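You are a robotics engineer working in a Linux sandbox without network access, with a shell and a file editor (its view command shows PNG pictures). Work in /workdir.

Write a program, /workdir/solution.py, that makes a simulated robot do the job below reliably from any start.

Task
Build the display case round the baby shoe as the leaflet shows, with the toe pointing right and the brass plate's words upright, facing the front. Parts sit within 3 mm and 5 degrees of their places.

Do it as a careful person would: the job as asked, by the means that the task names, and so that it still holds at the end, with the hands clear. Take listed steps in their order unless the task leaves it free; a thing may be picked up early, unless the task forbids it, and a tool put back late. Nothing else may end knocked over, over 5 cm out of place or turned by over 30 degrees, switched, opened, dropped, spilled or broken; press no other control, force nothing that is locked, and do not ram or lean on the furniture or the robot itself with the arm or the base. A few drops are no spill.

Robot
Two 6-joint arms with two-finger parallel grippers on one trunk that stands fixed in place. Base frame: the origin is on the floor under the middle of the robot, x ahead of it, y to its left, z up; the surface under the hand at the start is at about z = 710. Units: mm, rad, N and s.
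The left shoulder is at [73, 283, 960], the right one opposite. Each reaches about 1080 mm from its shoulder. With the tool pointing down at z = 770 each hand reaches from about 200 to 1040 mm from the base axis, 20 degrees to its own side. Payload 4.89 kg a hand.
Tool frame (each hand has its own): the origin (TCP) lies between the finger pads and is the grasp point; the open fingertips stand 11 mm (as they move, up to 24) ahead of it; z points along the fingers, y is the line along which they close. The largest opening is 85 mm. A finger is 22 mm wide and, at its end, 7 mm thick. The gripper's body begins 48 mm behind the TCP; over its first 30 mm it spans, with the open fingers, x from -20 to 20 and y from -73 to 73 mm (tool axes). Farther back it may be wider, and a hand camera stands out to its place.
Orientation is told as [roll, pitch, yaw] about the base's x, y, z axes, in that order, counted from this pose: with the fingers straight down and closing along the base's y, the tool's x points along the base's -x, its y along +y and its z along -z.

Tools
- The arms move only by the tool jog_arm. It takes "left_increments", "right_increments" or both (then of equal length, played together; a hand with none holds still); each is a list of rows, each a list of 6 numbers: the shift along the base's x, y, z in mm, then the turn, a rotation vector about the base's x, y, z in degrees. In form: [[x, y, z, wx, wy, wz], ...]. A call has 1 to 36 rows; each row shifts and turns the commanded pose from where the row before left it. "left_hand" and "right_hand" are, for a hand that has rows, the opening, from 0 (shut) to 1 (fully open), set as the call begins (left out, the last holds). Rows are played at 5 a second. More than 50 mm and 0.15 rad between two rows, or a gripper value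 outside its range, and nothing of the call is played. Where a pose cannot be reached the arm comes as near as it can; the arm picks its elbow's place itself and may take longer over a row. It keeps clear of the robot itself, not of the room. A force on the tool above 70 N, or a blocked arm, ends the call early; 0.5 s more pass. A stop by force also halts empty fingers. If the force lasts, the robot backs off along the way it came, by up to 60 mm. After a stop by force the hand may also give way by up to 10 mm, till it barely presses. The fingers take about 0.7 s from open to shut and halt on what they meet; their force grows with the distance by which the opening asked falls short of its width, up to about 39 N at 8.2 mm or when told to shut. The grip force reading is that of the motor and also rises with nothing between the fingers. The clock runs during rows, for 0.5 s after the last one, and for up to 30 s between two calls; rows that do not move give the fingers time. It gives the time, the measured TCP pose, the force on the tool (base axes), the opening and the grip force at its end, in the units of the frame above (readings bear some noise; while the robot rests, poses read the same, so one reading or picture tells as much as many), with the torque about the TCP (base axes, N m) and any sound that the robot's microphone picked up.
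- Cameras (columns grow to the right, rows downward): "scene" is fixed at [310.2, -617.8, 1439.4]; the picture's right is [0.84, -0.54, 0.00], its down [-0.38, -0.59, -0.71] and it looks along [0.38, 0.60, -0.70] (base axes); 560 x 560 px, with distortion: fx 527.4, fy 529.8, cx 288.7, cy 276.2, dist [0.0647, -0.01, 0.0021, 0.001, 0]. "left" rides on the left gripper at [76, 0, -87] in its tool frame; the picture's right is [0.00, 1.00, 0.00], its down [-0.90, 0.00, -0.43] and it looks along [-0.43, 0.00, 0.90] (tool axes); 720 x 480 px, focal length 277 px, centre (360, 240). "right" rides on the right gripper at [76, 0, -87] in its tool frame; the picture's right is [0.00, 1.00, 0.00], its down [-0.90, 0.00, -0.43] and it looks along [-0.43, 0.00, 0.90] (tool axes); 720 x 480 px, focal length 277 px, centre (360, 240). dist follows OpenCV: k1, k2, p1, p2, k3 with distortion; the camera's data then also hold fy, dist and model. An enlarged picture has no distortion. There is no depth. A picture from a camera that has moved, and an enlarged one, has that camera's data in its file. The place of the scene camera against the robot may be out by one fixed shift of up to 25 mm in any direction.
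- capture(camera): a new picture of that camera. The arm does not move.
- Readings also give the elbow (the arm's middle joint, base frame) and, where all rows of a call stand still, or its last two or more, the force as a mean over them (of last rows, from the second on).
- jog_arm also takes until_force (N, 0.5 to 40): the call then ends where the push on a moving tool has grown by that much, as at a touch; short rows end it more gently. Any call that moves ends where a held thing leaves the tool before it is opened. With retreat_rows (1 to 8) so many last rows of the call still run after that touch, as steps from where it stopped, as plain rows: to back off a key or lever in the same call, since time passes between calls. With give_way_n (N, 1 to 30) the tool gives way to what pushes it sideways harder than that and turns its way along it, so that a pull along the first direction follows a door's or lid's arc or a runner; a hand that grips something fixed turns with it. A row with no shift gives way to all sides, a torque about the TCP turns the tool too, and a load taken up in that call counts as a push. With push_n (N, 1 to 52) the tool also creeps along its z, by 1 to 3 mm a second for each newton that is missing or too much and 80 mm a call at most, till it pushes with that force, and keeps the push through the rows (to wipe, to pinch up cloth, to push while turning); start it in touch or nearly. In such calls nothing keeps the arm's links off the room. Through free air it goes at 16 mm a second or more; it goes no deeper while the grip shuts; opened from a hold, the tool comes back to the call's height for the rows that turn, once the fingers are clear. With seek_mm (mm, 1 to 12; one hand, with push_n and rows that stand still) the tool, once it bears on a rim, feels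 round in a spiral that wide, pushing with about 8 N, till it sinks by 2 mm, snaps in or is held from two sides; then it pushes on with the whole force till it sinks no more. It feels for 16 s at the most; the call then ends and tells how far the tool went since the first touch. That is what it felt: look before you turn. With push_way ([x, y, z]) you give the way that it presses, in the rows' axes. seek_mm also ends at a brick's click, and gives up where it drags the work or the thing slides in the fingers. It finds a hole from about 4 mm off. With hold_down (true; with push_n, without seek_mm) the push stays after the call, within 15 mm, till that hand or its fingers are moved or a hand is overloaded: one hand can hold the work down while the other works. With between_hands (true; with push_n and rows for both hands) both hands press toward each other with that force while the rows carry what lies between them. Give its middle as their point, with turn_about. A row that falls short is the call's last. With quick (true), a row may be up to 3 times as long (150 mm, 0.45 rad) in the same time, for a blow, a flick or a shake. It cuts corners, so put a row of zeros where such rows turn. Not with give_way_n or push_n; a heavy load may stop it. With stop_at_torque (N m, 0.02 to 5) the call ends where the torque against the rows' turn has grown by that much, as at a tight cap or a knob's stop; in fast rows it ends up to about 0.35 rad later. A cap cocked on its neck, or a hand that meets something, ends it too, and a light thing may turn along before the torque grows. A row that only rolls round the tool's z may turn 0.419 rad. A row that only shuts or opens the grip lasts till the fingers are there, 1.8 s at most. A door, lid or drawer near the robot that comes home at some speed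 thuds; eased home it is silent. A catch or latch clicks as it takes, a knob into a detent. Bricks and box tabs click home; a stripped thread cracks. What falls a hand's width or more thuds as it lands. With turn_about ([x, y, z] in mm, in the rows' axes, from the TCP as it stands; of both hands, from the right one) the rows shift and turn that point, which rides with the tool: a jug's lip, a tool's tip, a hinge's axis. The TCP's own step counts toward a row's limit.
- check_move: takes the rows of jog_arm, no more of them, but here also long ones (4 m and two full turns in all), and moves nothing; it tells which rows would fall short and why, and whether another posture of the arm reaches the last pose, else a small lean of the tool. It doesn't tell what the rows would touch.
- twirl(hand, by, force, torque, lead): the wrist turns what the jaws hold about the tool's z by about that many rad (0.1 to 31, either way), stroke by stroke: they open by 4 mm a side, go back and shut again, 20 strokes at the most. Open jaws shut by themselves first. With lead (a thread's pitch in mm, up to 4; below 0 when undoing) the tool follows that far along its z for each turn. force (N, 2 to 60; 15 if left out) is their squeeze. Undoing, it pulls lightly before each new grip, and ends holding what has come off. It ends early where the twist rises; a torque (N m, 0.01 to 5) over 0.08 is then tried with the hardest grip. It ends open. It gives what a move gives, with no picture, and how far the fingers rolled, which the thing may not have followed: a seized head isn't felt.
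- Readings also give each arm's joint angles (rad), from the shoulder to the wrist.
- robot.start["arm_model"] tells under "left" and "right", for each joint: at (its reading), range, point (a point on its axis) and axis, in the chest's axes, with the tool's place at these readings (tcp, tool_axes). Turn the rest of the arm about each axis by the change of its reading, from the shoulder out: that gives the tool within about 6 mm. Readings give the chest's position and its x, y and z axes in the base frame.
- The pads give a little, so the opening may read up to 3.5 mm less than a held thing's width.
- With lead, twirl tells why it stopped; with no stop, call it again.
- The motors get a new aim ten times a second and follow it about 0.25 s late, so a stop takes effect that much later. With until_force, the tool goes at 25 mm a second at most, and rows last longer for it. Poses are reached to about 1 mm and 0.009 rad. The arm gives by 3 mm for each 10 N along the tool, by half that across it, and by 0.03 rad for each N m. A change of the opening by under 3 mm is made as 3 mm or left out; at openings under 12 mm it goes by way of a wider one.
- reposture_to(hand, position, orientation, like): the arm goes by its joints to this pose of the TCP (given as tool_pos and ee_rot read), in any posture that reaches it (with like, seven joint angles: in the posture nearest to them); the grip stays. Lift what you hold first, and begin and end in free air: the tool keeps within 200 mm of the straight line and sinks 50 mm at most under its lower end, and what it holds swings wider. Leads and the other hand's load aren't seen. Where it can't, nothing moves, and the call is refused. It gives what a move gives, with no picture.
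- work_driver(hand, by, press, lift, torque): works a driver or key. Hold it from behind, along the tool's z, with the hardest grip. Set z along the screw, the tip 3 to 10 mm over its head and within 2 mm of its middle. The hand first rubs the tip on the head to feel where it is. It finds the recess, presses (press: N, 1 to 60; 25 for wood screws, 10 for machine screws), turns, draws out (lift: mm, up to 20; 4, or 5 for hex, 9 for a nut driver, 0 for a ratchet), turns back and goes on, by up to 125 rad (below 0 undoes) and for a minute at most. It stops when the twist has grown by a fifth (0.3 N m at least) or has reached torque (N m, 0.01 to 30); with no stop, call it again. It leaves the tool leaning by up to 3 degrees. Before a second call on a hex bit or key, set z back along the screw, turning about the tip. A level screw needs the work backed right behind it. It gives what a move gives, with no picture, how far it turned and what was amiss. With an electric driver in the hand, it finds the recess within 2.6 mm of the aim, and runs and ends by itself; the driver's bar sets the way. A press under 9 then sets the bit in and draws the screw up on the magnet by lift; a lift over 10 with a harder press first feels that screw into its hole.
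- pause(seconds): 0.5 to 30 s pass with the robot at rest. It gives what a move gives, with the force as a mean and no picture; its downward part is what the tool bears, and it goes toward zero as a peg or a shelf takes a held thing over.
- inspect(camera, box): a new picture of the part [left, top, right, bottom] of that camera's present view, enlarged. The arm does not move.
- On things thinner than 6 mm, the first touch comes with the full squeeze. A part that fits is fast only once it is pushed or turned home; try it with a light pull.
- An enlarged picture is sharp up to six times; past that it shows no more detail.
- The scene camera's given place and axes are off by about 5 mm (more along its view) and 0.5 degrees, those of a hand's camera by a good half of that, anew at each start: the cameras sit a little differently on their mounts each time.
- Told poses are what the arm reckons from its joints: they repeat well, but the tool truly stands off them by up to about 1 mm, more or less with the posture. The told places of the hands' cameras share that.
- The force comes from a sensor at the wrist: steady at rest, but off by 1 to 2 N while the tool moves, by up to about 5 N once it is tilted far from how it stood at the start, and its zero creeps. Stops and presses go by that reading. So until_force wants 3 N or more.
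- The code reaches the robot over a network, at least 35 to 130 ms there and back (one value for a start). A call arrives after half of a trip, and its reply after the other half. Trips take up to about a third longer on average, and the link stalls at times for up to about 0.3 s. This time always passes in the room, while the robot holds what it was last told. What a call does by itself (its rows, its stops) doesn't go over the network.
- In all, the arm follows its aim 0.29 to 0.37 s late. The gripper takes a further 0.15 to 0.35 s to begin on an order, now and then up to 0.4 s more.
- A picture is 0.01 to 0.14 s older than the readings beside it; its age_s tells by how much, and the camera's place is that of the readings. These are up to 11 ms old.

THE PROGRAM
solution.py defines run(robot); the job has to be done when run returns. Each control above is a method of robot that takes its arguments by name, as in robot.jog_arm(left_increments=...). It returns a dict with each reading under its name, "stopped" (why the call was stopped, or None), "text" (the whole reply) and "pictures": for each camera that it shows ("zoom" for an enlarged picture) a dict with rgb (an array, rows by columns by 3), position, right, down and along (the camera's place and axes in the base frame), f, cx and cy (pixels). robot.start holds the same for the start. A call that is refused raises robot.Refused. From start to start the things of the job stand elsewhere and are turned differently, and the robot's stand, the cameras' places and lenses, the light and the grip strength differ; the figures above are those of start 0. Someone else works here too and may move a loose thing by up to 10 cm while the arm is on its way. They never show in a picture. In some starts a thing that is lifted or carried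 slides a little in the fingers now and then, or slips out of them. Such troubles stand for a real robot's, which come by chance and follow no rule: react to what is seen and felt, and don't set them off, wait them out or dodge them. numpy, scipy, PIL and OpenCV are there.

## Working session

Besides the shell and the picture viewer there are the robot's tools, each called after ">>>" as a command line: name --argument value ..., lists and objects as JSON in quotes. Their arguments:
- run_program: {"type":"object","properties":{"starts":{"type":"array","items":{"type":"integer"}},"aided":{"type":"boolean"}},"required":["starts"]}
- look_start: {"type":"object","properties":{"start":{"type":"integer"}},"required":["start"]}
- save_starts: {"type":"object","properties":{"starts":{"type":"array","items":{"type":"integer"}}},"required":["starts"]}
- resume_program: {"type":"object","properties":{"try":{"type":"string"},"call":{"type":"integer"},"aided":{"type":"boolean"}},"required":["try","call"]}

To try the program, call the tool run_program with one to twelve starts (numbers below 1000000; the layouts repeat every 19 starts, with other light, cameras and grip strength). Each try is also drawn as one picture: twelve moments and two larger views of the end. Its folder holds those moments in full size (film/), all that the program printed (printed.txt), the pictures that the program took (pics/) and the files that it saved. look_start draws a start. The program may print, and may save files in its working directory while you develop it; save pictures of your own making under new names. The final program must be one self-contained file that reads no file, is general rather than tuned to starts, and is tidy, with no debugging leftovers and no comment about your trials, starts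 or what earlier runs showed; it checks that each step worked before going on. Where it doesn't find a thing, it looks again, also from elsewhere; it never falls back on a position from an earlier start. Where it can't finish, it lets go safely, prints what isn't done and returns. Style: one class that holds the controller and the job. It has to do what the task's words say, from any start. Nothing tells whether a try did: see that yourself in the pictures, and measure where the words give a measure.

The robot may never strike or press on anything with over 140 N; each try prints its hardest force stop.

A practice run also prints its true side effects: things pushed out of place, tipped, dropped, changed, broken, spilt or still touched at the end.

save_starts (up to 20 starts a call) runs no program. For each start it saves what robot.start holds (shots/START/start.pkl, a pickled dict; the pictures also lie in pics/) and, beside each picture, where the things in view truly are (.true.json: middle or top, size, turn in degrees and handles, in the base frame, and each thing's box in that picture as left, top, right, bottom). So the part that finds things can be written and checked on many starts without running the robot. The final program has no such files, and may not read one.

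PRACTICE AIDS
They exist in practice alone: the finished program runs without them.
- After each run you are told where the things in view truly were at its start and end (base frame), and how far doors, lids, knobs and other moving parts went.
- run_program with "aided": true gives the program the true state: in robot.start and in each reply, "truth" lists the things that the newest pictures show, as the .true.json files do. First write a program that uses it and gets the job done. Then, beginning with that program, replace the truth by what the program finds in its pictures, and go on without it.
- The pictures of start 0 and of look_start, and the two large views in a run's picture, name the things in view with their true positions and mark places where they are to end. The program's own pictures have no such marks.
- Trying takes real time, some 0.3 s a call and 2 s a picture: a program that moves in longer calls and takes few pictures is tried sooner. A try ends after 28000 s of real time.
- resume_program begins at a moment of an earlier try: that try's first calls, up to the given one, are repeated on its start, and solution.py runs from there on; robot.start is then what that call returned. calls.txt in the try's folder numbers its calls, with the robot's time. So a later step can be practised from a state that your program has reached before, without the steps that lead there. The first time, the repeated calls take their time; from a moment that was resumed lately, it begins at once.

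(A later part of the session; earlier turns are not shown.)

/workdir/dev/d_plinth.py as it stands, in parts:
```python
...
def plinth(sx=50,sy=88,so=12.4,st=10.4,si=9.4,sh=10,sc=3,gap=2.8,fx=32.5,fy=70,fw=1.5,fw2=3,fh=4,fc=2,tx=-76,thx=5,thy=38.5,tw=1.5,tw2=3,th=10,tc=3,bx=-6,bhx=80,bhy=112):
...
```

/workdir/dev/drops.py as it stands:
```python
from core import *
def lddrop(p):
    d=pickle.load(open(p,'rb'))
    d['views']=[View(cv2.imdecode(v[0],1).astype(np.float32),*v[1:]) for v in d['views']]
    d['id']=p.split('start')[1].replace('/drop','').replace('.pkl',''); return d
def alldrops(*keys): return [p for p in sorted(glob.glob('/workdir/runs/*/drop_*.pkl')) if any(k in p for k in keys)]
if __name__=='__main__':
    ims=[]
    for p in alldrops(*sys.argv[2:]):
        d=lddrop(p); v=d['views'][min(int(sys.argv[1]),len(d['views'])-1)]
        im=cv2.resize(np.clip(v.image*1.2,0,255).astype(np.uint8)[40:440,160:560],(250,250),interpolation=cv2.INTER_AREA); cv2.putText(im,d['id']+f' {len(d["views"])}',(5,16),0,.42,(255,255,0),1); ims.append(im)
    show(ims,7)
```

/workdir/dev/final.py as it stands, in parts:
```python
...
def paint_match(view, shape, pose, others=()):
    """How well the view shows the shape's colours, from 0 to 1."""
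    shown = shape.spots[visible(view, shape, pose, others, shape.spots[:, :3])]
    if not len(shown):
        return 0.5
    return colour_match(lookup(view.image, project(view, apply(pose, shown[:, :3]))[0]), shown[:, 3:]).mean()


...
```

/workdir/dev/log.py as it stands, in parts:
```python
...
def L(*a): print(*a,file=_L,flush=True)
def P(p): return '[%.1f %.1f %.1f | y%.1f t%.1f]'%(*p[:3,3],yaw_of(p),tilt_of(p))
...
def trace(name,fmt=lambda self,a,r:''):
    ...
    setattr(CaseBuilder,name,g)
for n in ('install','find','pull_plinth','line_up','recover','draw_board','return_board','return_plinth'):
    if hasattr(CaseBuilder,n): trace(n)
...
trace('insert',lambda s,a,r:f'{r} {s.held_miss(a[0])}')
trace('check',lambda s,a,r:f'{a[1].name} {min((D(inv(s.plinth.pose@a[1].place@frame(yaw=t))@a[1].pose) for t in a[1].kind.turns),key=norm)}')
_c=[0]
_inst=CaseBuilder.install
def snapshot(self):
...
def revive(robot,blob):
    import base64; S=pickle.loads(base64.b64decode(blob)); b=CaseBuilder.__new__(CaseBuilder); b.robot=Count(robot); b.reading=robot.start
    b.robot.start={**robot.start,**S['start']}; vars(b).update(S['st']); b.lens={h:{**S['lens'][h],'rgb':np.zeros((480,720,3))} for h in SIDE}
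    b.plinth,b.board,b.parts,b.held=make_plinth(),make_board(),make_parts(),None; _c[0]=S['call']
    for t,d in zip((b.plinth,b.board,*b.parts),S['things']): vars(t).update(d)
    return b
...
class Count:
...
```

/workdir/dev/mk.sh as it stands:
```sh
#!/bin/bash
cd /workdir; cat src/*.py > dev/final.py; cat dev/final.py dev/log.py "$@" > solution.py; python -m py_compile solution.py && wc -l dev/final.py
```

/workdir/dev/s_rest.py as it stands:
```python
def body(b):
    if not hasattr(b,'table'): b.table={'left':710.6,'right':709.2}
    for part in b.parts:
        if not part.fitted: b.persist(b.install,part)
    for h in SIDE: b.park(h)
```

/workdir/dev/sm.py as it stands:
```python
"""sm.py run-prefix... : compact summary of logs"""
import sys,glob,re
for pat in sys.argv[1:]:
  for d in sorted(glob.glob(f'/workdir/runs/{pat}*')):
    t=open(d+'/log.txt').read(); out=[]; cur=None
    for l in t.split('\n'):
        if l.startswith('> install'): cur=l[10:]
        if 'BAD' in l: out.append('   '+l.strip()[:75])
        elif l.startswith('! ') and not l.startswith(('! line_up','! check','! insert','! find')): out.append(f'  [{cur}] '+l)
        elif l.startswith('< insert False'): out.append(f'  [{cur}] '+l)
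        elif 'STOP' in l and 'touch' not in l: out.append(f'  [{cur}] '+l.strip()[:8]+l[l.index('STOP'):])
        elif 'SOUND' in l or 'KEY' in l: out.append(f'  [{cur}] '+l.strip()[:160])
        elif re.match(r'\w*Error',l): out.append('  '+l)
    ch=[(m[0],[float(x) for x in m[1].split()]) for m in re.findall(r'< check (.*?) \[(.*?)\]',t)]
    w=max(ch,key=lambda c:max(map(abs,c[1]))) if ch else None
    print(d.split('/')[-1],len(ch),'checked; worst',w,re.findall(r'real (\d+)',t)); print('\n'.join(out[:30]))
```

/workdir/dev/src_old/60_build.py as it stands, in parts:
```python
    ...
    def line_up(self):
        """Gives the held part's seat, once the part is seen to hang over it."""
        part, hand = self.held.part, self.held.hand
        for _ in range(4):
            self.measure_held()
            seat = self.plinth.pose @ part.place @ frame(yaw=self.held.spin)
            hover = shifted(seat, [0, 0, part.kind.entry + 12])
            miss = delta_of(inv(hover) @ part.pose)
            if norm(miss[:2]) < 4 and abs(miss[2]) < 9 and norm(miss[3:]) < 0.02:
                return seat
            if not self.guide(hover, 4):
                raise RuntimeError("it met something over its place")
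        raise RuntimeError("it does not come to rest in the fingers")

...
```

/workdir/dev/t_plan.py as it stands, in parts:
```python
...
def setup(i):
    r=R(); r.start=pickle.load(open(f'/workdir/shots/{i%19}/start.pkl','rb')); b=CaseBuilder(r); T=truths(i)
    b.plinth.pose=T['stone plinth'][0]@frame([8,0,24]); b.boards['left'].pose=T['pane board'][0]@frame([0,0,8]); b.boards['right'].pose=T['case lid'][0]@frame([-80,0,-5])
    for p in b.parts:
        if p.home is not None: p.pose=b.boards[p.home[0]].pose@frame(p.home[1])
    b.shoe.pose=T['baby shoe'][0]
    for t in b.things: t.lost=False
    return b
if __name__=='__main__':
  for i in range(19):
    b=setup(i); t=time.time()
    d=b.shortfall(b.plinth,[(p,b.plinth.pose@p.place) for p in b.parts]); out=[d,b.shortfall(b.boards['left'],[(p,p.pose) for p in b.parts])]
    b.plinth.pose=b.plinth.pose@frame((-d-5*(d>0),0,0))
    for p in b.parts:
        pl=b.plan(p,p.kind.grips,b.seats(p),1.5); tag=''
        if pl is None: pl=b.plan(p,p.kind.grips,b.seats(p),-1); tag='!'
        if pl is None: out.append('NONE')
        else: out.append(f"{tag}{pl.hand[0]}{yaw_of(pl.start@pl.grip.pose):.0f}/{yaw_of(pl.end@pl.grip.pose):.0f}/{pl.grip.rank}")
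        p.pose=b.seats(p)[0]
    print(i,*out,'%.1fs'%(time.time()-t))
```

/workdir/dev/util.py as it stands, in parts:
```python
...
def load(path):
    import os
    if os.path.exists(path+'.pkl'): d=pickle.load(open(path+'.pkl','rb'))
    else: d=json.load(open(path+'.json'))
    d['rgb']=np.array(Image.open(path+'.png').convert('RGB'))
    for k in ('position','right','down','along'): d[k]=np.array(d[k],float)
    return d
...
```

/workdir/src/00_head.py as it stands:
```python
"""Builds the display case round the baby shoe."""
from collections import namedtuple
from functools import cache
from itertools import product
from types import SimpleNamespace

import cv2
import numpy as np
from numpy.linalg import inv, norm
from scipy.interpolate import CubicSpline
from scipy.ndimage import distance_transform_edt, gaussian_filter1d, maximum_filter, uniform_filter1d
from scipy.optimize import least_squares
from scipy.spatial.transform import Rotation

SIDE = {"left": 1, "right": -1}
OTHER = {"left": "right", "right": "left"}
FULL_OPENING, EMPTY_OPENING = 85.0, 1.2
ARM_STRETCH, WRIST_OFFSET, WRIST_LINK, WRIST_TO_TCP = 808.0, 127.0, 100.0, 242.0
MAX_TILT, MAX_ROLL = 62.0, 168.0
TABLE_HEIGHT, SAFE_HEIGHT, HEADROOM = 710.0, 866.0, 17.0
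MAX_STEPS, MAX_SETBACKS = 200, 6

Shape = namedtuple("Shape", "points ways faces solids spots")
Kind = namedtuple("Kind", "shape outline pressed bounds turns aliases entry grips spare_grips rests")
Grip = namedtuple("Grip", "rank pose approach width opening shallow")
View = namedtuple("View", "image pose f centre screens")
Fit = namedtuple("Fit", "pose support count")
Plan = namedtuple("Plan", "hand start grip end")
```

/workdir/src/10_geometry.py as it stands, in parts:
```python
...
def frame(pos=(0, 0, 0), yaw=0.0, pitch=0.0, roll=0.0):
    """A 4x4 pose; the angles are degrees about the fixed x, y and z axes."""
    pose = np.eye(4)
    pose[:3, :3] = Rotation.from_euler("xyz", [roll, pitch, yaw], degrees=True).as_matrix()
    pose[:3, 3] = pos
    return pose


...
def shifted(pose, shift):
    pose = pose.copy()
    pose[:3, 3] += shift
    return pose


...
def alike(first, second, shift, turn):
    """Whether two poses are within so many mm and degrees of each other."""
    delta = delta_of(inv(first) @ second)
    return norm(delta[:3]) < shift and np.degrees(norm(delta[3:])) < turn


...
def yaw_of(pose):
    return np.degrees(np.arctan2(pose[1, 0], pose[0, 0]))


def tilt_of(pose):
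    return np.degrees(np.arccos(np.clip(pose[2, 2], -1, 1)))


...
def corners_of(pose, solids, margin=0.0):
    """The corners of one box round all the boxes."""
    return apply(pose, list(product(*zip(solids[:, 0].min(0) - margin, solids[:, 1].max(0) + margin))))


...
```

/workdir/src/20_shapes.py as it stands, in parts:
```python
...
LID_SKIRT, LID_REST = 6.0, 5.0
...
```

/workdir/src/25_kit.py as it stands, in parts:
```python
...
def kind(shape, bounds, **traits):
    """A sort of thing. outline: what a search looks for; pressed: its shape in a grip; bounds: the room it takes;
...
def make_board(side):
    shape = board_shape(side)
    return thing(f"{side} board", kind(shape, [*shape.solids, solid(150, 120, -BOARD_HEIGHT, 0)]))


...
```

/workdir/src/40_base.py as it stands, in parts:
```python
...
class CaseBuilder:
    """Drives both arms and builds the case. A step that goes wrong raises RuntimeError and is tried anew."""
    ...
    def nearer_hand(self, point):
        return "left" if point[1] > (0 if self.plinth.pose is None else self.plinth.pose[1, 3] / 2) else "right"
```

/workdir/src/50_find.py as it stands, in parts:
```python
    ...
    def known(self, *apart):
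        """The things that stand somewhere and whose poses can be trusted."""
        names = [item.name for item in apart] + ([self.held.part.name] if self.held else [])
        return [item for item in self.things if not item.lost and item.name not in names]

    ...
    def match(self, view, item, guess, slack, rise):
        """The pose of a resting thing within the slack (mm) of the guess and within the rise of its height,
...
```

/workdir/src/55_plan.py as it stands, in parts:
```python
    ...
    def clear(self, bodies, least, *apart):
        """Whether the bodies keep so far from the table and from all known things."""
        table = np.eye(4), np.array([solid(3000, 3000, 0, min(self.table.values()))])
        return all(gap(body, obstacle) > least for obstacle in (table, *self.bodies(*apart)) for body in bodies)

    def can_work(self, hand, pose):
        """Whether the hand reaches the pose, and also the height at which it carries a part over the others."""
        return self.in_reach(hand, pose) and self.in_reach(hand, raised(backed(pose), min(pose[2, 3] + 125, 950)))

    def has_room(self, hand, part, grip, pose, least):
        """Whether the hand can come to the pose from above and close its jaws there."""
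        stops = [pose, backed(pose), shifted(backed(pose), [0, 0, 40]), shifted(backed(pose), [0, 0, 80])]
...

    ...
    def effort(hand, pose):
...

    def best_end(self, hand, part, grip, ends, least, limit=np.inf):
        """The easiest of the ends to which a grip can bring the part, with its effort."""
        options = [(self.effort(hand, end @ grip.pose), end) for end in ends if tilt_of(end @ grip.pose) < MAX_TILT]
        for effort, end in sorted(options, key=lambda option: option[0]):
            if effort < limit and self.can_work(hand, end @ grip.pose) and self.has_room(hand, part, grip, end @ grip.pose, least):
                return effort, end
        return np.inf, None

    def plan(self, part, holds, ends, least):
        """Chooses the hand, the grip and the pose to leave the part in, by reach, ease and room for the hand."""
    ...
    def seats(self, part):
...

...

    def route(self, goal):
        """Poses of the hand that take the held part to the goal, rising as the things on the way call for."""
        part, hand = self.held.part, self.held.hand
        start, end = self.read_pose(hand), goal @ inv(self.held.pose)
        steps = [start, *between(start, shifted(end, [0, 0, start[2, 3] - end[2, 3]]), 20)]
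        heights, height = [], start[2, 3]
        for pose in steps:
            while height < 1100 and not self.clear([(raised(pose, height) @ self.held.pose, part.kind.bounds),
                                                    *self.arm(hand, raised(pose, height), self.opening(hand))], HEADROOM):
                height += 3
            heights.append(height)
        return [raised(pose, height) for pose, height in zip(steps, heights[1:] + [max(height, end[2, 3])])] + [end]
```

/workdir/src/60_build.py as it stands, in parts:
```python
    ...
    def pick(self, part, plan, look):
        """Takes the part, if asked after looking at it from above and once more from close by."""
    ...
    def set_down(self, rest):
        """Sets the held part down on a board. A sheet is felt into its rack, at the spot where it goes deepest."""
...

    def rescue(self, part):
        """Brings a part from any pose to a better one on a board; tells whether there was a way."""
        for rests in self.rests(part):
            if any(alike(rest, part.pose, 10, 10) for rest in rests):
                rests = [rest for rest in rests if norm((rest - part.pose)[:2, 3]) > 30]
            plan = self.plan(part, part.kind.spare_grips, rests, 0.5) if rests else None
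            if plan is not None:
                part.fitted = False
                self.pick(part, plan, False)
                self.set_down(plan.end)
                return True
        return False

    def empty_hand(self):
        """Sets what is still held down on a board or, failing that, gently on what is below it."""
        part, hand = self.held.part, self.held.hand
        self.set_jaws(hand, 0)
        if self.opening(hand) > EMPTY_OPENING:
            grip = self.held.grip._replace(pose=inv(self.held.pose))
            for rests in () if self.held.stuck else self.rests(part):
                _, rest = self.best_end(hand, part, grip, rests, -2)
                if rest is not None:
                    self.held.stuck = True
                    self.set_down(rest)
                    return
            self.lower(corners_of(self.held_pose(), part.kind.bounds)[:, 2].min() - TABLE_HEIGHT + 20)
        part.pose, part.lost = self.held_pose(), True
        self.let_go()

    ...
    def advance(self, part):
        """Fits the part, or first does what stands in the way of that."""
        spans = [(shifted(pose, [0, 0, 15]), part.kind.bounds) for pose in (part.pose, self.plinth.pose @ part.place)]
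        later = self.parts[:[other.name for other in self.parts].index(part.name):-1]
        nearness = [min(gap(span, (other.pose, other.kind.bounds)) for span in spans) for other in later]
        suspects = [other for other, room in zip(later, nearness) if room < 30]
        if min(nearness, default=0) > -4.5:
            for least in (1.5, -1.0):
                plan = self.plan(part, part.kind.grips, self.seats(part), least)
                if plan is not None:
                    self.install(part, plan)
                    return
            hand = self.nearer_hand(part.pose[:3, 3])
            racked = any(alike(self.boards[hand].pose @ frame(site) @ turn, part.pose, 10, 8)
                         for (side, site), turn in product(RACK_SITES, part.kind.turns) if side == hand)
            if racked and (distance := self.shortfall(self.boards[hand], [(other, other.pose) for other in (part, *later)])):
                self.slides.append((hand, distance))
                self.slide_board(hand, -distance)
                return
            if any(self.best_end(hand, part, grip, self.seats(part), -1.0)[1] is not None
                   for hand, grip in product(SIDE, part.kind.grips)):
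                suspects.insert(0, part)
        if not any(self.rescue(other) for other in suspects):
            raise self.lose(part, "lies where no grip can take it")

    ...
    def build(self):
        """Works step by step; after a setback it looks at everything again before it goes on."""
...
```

```bash
cd /workdir/dev && cat > t_rescue.py <<'E'
from t_plan import *
from drops import lddrop, alldrops
def scene(p):
    d=pickle.load(open(p,'rb')); d['id']=p.split('start')[1].replace('/drop','').replace('.pkl','')
    b=setup(int(d['id'].split('_')[0])); fits,R_=pickle.load(open('fits/'+d['id']+'.pkl','rb'))
    for t in b.things:
        n={'left board':'pane board'}.get(t.name,t.name)
        if n in d['things']: t.pose=d['things'][n]
        elif t.place is not None: t.lost=True
    part=next(t for t in b.parts if t.name==d['name']); k=max(range(len(fits)),key=lambda k:(R_[k][3]<5,R_[k][0]))
    part.pose=fits[k].pose; part.lost=False
    return b,part,d,R_[k]
def one(p):
    b,part,d,r=scene(p); t=time.time(); c=corners_of(part.pose,part.kind.bounds)
    s=f"{d['id']:22s} c{d['call']} {c.mean(0)[:2].round()} z{c[:,2].min():.0f}-{c[:,2].max():.0f} t{tilt_of(part.pose):.0f}"+(' WRONG' if r[3]>5 else '')
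    for n in range(4):
        if b.plan(part,part.kind.grips,b.seats(part),-1): s+=' -> fit'; break
        for tier,rests in enumerate(b.rests(part)):
            pl=b.plan(part,part.kind.spare_grips,rests,0.5) if rests else None
            if pl: break
        if not pl: s+=' -> STUCK'; break
        a=pl.start@pl.grip.approach; e=pl.end@pl.grip.pose
        s+=f" -> T{tier} {pl.hand[0]} y{yaw_of(a):.0f} t{tilt_of(a):.0f} r{pl.grip.rank:.1f} sk{tilt_of(inv(pl.grip.pose)@pl.grip.approach):.0f}{'S' if pl.grip.shallow else ''} y{yaw_of(e):.0f} t{tilt_of(e):.0f}"
        part.pose=pl.end
    return s+' %.0fs'%(time.time()-t)
if __name__=='__main__':
    import multiprocessing as mp
    with mp.Pool(2) as pool:
        for r in pool.imap(one,alldrops(*sys.argv[1:])): print(r,flush=True)
E
python t_rescue.py pane; python t_rescue.py plate shoe lid; python t_rescue.py post | grep -v 't[0-9] -> fit'
```

```text
14_t_back_panel        c280 [844. 196.] z718-848 t11 -> fit 0s
14_t_left_pane         c330 [705. 263.] z717-745 t83 -> T0 l y-3 t53 r6.5 sk36 y-88 t30 -> fit 0s
14_t_long_pane         c257 [773. 235.] z718-834 t6 -> fit 0s
14_t_right_pane        c305 [704. 262.] z717-745 t83 -> T0 l y-3 t53 r6.5 sk36 y-88 t30 -> fit 0s
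3_t_back_panel         c286 [969. 185.] z710-746 t71 -> STUCK 6s
3_t_left_pane          c334 [800. 140.] z720-744 t93 -> STUCK 1s
3_t_long_pane          c265 [870. 199.] z719-818 t0 -> fit 0s
3_t_right_pane         c309 [913. -85.] z710-742 t90 -> STUCK 1s
4_t_back_panel         c281 [812. -32.] z734-916 t40 -> fit 0s
4_t_left_pane          c329 [738. 302.] z718-817 t6 -> fit 0s
4_t_right_pane         c304 [739.  12.] z776-901 t22 -> fit 0s
5_t_back_panel         c288 [925. 183.] z710-741 t90 -> T1 l y4 t56 r5.8 sk24 y-92 t0 -> fit 1s
5_t_long_pane          c265 [827. 267.] z730-814 t35 -> T1 l y44 t52 r6.2 sk24 y-92 t30 -> fit 23s
6_t_back_panel         c295 [ 793. -102.] z734-915 t39 -> fit 0s
6_t_left_pane          c343 [705. 102.] z718-744 t92 -> T0 l y-54 t44 r6.4 sk36 y-89 t45 -> fit 0s
6_t_right_pane         c318 [663.  22.] z711-778 t90 -> T0 l y-33 t59 r2.0 sk0 y-89 t45 -> fit 0s
7_t_back_panel         c330 [840. 127.] z733-829 t18 -> fit 0s
7_t_left_pane          c379 [833. 288.] z720-739 t94 -> T0 l y-94 t54 r6.3 sk36 y-84 t30 -> fit 0s
7_t_right_pane         c355 [833. 288.] z720-738 t86 -> T0 l y-94 t54 r6.3 sk36 y-84 t30 -> fit 0s
1_t_baby_shoe          c127 [790. -87.] z710-761 t1 -> T0 r y88 t1 r1.3 sk0 y35 t0 -> fit 0s
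1_t_brass_plate        c104 [746. -77.] z710-771 t28 -> fit 0s
10_t_baby_shoe         c145 [ 758. -128.] z752-802 t0 -> fit 0s
10_t_brass_plate       c120 [ 689. -102.] z734-767 t8 -> fit 0s
11_t_baby_shoe         c132 [763. -69.] z736-816 t14 -> fit 0s
11_t_brass_plate       c98 [ 724. -126.] z710-713 t90 -> T1 r y82 t15 r8.3 sk0S y107 t15 -> T1 r y-73 t15 r8.3 sk0S y77 t15 -> T0 r y77 t45 r9.2 sk0S y2 t45 -> fit 4s
13_t_baby_shoe         c135 [ 721. -176.] z752-803 t0 -> fit 0s
13_t_brass_plate       c110 [ 663. -441.] z718-750 t0 -> fit 0s
14_t_lid               c354 [809. -68.] z809-883 t9 -> fit 0s
2_t_baby_shoe          c124 [ 696. -226.] z734-799 t7 -> fit 0s
2_t_brass_plate        c99 [ 584. -322.] z717-721 t90 -> T1 r y7 t0 r13.5 sk0S y106 t0 -> T1 l y-75 t45 r9.3 sk0S y-75 t45 -> T1 l y-75 t45 r9.3 sk0S y-75 t45 -> T1 l y-75 t45 r9.3 sk0S y-75 t45 8s
3_t_lid                c358 [ 829. -102.] z783-893 t19 -> fit 0s
4_t_lid                c353 [810. -21.] z734-885 t30 -> fit 0s
5_t_lid                c332 [ 826. -152.] z717-886 t44 -> fit 0s
6_t_lid                c378 [790. -50.] z710-852 t38 -> T0 r y54 t38 r1.4 sk0 y26 t40 -> fit 0s
7_n_baby_shoe          c180 [776. 116.] z751-802 t0 -> fit 0s
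7_t_lid                c401 [883. 140.] z709-796 t16 -> fit 0s
9_t_baby_shoe          c165 [860.  -3.] z732-794 t8 -> fit 0s
9_t_brass_plate        c142 [ 731. -102.] z710-713 t89 -> T1 r y58 t14 r8.3 sk0S y110 t15 -> T1 r y-70 t15 r8.3 sk0S y80 t15 -> T0 r y80 t45 r9.2 sk0S y5 t45 -> fit 4s
1_t_back_left_post     c178 [816. 150.] z732-832 t180 -> T1 l y2 t45 r1.2 sk0 y-69 t45 -> T0 l y-69 t45 r1.2 sk0 y-24 t45 -> fit 7s
1_t_back_right_post    c153 [816. 150.] z732-832 t180 -> T1 l y2 t45 r1.2 sk0 y-69 t45 -> T0 l y-69 t45 r1.2 sk0 y-54 t45 -> fit 7s
1_t_front_left_post    c228 [780. 207.] z718-753 t100 -> T0 l y95 t55 r1.1 sk0 y-25 t45 -> fit 2s
1_t_front_right_post   c203 [779. 209.] z717-753 t80 -> T0 l y-86 t35 r1.1 sk0 y-25 t45 -> fit 0s
10_t_back_left_post    c214 [826. -24.] z733-833 t180 -> T1 l y-5 t45 r1.2 sk0 y-81 t45 -> T0 l y-81 t45 r1.2 sk0 y-36 t45 -> fit 6s
10_t_front_left_post   c264 [825. -24.] z733-833 t180 -> T1 l y-4 t45 r1.2 sk0 y-81 t45 -> T0 l y-81 t45 r1.2 sk0 y-36 t45 -> fit 5s
10_t_front_right_post  c239 [710.  97.] z718-737 t90 -> fit 0s
11_t_back_left_post    c181 [728. 194.] z718-736 t90 -> fit 0s
11_t_back_right_post   c156 [808. -15.] z751-771 t90 -> T0 r y83 t45 r1.5 sk0 y32 t45 -> fit 2s
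11_t_front_left_post   c231 [727. 168.] z718-736 t90 -> T0 l y-94 t45 r1.1 sk0 y-28 t45 -> fit 0s
11_t_front_right_post  c206 [728. 170.] z718-736 t90 -> T1 l y-94 t1 r1.4 sk0 y-73 t0 -> T0 r y107 t45 r1.2 sk0 y27 t45 -> fit 3s
13_t_front_left_post   c248 [776. -63.] z734-834 t180 -> T1 l y-3 t45 r1.2 sk0 y-77 t45 -> T0 l y-77 t45 r1.2 sk0 y-62 t45 -> fit 7s
13_t_front_right_post  c223 [776. -63.] z734-834 t180 -> T1 l y-2 t45 r1.2 sk0 y-77 t45 -> T0 l y-77 t45 r1.2 sk0 y-62 t45 -> fit 7s
2_t_back_left_post     c170 [824. -34.] z734-837 t169 -> T1 l y-10 t35 r1.2 sk0 y-74 t45 -> T0 l y-75 t45 r1.2 sk0 y-29 t45 -> fit 4s
2_t_front_right_post   c193 [824. -35.] z736-839 t11 -> fit 0s
7_n_back_right_post    c206 [872.  51.] z709-759 t107 -> T1 l y-34 t18 r1.2 sk0 y-99 t30 -> T0 r y81 t45 r1.2 sk0 y66 t45 -> fit 2s
9_t_back_right_post    c189 [909.  44.] z739-757 t90 -> T1 l y5 t15 r1.4 sk0 y-103 t15 -> T0 l y-103 t45 r1.2 sk0 y-25 t45 -> fit 1s
9_t_front_left_post    c264 [844. 194.] z710-742 t97 -> T1 l y-41 t10 r1.7 sk0 y-103 t0 -> T0 l y-103 t45 r1.2 sk0 y-25 t45 -> fit 1s
9_t_front_right_post   c239 [791. 158.] z710-737 t95 -> T0 l y-88 t50 r1.6 sk0 y-25 t45 -> fit 1s
```

```bash
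cd /workdir && python - <<'E'
def sub(f,a,b,n=1):
    s=open(f).read(); assert a in s,(f,a); open(f,'w').write(s.replace(a,b,n))
def cut(f,a,b,new):
    s=open(f).read(); i=s.index(a); j=s.index(b,i); open(f,'w').write(s[:i]+new+s[j:])
sub('src/00_head.py','"hand start grip end"','"cost hand start grip end"')
f='src/55_plan.py'
cut(f,'    def best_end','    def route','''    def takings(self, part, start, holds, least):
        """The ways to take the part from a pose, easiest first, as plans that still lack their end."""
        options = []
        for hand, turn, grip in product(SIDE, part.kind.turns, holds):
            pose = start @ turn @ grip.approach
            if tilt_of(pose) < MAX_TILT:
                cost = grip.rank + self.effort(hand, pose) + 3 * (hand != self.nearer_hand(start[:3, 3]))
                cost += 4 * sum(alike(pose, failed, 15, 20) for failed in self.failed_grips)
                options.append(Plan(cost, hand, start @ turn, grip, None))
        for plan in sorted(options, key=lambda option: option.cost):
            pose = shifted(plan.start @ plan.grip.approach, [0, 0, 2.5 * plan.grip.shallow])
            if self.can_work(plan.hand, pose) and self.has_room(plan.hand, part, plan.grip, pose, least):
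                yield plan

    def plan(self, part, takings, ends, least):
        """The easiest way to bring the part to one of the ends, or None."""
        best, lowest = None, np.inf
        ends = [end @ turn for end, turn in product(ends, part.kind.turns)]
        for cost, hand, start, grip, _ in takings:
            if cost > lowest - 0.5:
                break
            options = [Plan(cost + self.effort(hand, end @ grip.pose), hand, start, grip, end)
                       for end in ends if tilt_of(end @ grip.pose) < MAX_TILT]
            for plan in sorted(options, key=lambda option: option.cost):
                pose = plan.end @ grip.pose
                if plan.cost < lowest and self.can_work(hand, pose) and self.has_room(hand, part, grip, pose, least):
                    best, lowest = plan, plan.cost
        return best

    def rests(self, part):
        """Groups of free poses on the boards to set the part down in, best first."""
        for sites, poses in part.kind.rests:
            group = []
            for (side, site), pose in product(sites, poses):
                corners = corners_of(pose, part.kind.bounds)
                rest = self.boards[side].pose @ shifted(pose, site - np.r_[corners.mean(0)[:2], corners[:, 2].min()])
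                if (self.clear([(shifted(rest, [0, 0, 1]), part.kind.bounds)], -LID_SKIRT if part is self.lid else 0.3, part)
                        and self.clear([(rest, part.kind.bounds)], 5, part, *self.boards.values())):
                    group.append(rest)
            yield group

    def plan_rescue(self, part):
        """A way to stand the part on a board or else to lay it so that a second grip can do that."""
        holds = part.kind.spare_grips
        takings = list(self.takings(part, part.pose, holds, 0.5))
        upright, *halfway = self.rests(part)
        elsewhere = [rest for rest in upright if tilt_of(part.pose) > 10 or norm((rest - part.pose)[:3, 3]) > 15]
        if plan := self.plan(part, takings, elsewhere, 0.5):
            return plan
        for rests in halfway:
            plans = filter(None, (self.plan(part, takings, [rest], 0.5) for rest in rests))
            for plan in sorted(plans, key=lambda option: option.cost):
                if self.plan(part, self.takings(part, plan.end, holds, 0.5), upright, 3.0):
                    return plan
        return None

''')
f='src/60_build.py'
cut(f,'    def rescue','    def empty_hand','''    def rescue(self, part):
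        """Brings a part from any pose to a better one on a board; tells whether there was a way."""
        plan = self.plan_rescue(part)
        if plan:
            part.fitted = False
            self.pick(part, plan, False)
            self.set_down(plan.end)
        return bool(plan)

''')
sub(f,'''                _, rest = self.best_end(hand, part, grip, rests, -2)
                if rest is not None:
                    self.held.stuck = True
                    self.set_down(rest)
''','''                if plan := self.plan(part, [Plan(0, hand, None, grip, None)], rests, -2):
                    self.held.stuck = True
                    self.set_down(plan.end)
''')
sub(f,'''        spans = [(shifted(pose, [0, 0, 15]), part.kind.bounds) for pose in (part.pose, self.plinth.pose @ part.place)]
''','''        seat = self.plinth.pose @ part.place
        spans = [(shifted(pose, [0, 0, 15]), part.kind.bounds) for pose in (part.pose, seat)]
''')
sub(f,'''                plan = self.plan(part, part.kind.grips, self.seats(part), least)
                if plan is not None:
''','''                if plan := self.plan(part, self.takings(part, part.pose, part.kind.grips, least), [seat], least):
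''')
sub(f,'''            if any(self.best_end(hand, part, grip, self.seats(part), -1.0)[1] is not None
                   for hand, grip in product(SIDE, part.kind.grips)):
''','''            if any(self.takings(part, seat, part.kind.grips, -1.0)):
''')

s=open('dev/log.py').read()
s=s.replace("for n in ('install','find','pull_plinth','line_up','recover','draw_board','return_board','return_plinth'):","for n in ('install','find','pull_plinth','line_up','review','empty_hand','slide_board','set_down','rescue','survey'):")
s=s.replace("@frame(yaw=t))@a[1].pose","@t)@a[1].pose")
a=s.index('_inst=CaseBuilder.install'); b=s.index('_T=[]')
s=s[:a]+'''trace('plan_rescue',lambda s,a,r:'NONE' if r is None else f'{r.hand} cost {r.cost:.1f} rank {r.grip.rank:.1f} skew {tilt_of(inv(r.grip.pose)@r.grip.approach):.0f} hand {P(r.start@r.grip.approach)} -> {P(r.end@r.grip.pose)} part {P(r.end)}')
_step=CaseBuilder.step
def snapshot(self):
    st={k:v for k,v in vars(self).items() if k in('mounts','lens_offset','table','unsurveyed','failed_grips','slides')}
    held=None if self.held is None else {**vars(self.held),'part':self.held.part.name,'grip':tuple(self.held.grip)}
    pickle.dump(dict(st=st,lens={h:{k:self.lens[h][k] for k in('f','cx','cy')} for h in SIDE},things={t.name:{k:v for k,v in vars(t).items() if k in('pose','lost','fitted')} for t in self.things},
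        held=held,doubtful=[t.name for t in self.doubtful],start={k:self.robot.start[k] for k in('chest position','arm_model')},call=_c[0]),open(f'state{_c[0]}.pkl','wb'))
def step(self):
    snapshot(self)
    try: return _step(self)
    except Exception as e: L(f'!! c{_c[0]} {e}'); raise
CaseBuilder.step=step
_lr=CaseBuilder.look_round
def lr(self,*a):
    V=_lr(self,*a); _n[0]+=1; L(f'  round #{_n[0]} {len(V)} views c{_c[0]}')
    pickle.dump(dict(views=[(cv2.imencode('.jpg',np.clip(v.image+.5,0,255).astype(np.uint8),[1,97])[1],*v[1:]) for v in V],things={t.name:t.pose for t in self.known()},points=a[0],truth=list(_T)),open(f'r{_n[0]:03d}.pkl','wb')); return V
CaseBuilder.look_round=lr
_hone=hone
def hone(views,shape,pose,others=()):
    f=_hone(views,shape,pose,others)
    if f.support>0.65: L(f'   hone s={f.support:.3f} n={f.count} p={np.mean([paint_match(v,shape,f.pose,others) for v in views]):.2f}',P(f.pose))
    return f
trace('locate',lambda s,a,r:f'{r} {P(a[0].pose) if r else ""} fitted={a[0].fitted}')
def revive(robot,blob):
    import base64; S=pickle.loads(base64.b64decode(blob)); robot=Count(robot)
    pic=dict(position=[0,0,0],right=[1,0,0],down=[0,1,0],along=[0,0,1],rgb=np.zeros((480,720,3)))
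    robot.start={**robot.start,**S['start'],'pictures':{h:{**S['lens'][h],**pic} for h in SIDE}}
    b=CaseBuilder(robot); vars(b).update(S['st']); _c[0]=S['call']; N={t.name:t for t in b.things}
    for n,d in S['things'].items(): vars(N[n]).update(d)
    b.doubtful=[N[n] for n in S['doubtful']]
    if S['held']: b.held=SimpleNamespace(**{**S['held'],'part':N[S['held']['part']],'grip':Grip(*S['held']['grip'])})
    return b
'''+s[b:]
open('dev/log.py','w').write(s)
open('dev/s_rest.py','w').write('def body(b): b.build()\n')
sub('dev/ov.py','make_board()',"make_board('left'),make_board('right')")
open('dev/sm.py','w').write('''"""sm.py run-prefix... : compact summary of logs"""
import sys,glob,re
for pat in sys.argv[1:]:
  for d in sorted(glob.glob(f'/workdir/runs/{pat}*')):
    t=open(d+'/log.txt').read(); out=[]; cur=None
    for l in t.split('\\n'):
        if l.startswith(('> install','> rescue')): cur=l[2:]
        if 'BAD' in l: out.append('   '+l.strip().split('[')[0].replace('BAD ',''))
        elif l.startswith(('!!','DROP','> slide','< locate')): out.append('  '+l)
        elif l.startswith('< plan_rescue'): out.append('  '+re.sub(r'\\.\\d|\\[[-\\d. ]*\\| ','',l[7:]))
        elif l.startswith('< insert False'): out.append(f'  [{cur}] '+l)
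        elif 'STOP' in l and 'touch' not in l: out.append(f'  [{cur}] '+l.strip()[:5]+l[l.index('STOP'):][:90])
        elif 'KEY' in l: out.append(f'  [{cur}] '+l.strip()[:160])
        elif re.match(r'\\w*Error',l): out.append('  '+l)
    ch=[(m[0],[float(x) for x in m[1].split()]) for m in re.findall(r'< check (.*?) \\[(.*?)\\]',t)]
    w=max(ch,key=lambda c:max(map(abs,c[1]))) if ch else None
    print(d.split('/')[-1],len(ch),'checked; worst',w,re.findall(r'real (\\d+)',t))
    if out: print('\\n'.join(out[:int(__import__('os').environ.get('N',16))]))
''')
E
dev/mk.sh; cd dev; python - <<'E'
s=open('t_plan.py').read()
s=s.replace("b.plan(p,p.kind.grips,b.seats(p),1.5)","direct(b,p,1.5)").replace("b.plan(p,p.kind.grips,b.seats(p),-1)","direct(b,p,-1)").replace("b.seats(p)[0]","b.plinth.pose@p.place").replace("if __name__","def direct(b,p,l): return b.plan(p,b.takings(p,p.pose,p.kind.grips,l),[b.plinth.pose@p.place],l)\nif __name__")
open('t_plan.py','w').write(s)
s=open('t_rescue.py').read()
s=s.replace("b.plan(part,part.kind.grips,b.seats(part),-1)","direct(b,part,-1)")
a=s.index("        for tier"); b=s.index("        if not pl")
s=s[:a]+"        pl=b.plan_rescue(part); tier=pl and round(tilt_of(pl.end))\n"+s[b:]
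open('t_rescue.py','w').write(s)
E
python t_rescue.py plate start11/drop_t_front start5/drop_t_long
```

```text
1575 dev/final.py
1_t_brass_plate        c104 [746. -77.] z710-771 t28 -> fit 0s
10_t_brass_plate       c120 [ 689. -102.] z734-767 t8 -> fit 0s
11_t_brass_plate       c98 [ 724. -126.] z710-713 t90 -> T90 r y-98 t15 r8.3 sk0S y77 t15 -> T0 r y77 t45 r5.7 sk0S y2 t45 -> fit 5s
11_t_front_left_post   c231 [727. 168.] z718-736 t90 -> T0 l y-94 t45 r1.1 sk0 y-28 t45 -> fit 2s
11_t_front_right_post  c206 [728. 170.] z718-736 t90 -> T90 l y-94 t1 r1.4 sk0 y-73 t0 -> T0 r y107 t45 r1.2 sk0 y27 t45 -> fit 6s
13_t_brass_plate       c110 [ 663. -441.] z718-750 t0 -> fit 0s
2_t_brass_plate        c99 [ 584. -322.] z717-721 t90 -> T90 r y7 t0 r13.5 sk0S y-104 t0 -> T0 r y76 t45 r9.3 sk0S y1 t45 -> fit 5s
5_t_long_pane          c265 [827. 267.] z730-814 t35 -> T90 l y44 t52 r6.2 sk24 y-92 t30 -> fit 15s
9_t_brass_plate        c142 [ 731. -102.] z710-713 t89 -> T90 r y58 t14 r8.3 sk0S y-100 t15 -> T0 r y80 t45 r5.7 sk0S y5 t45 -> fit 4s
```

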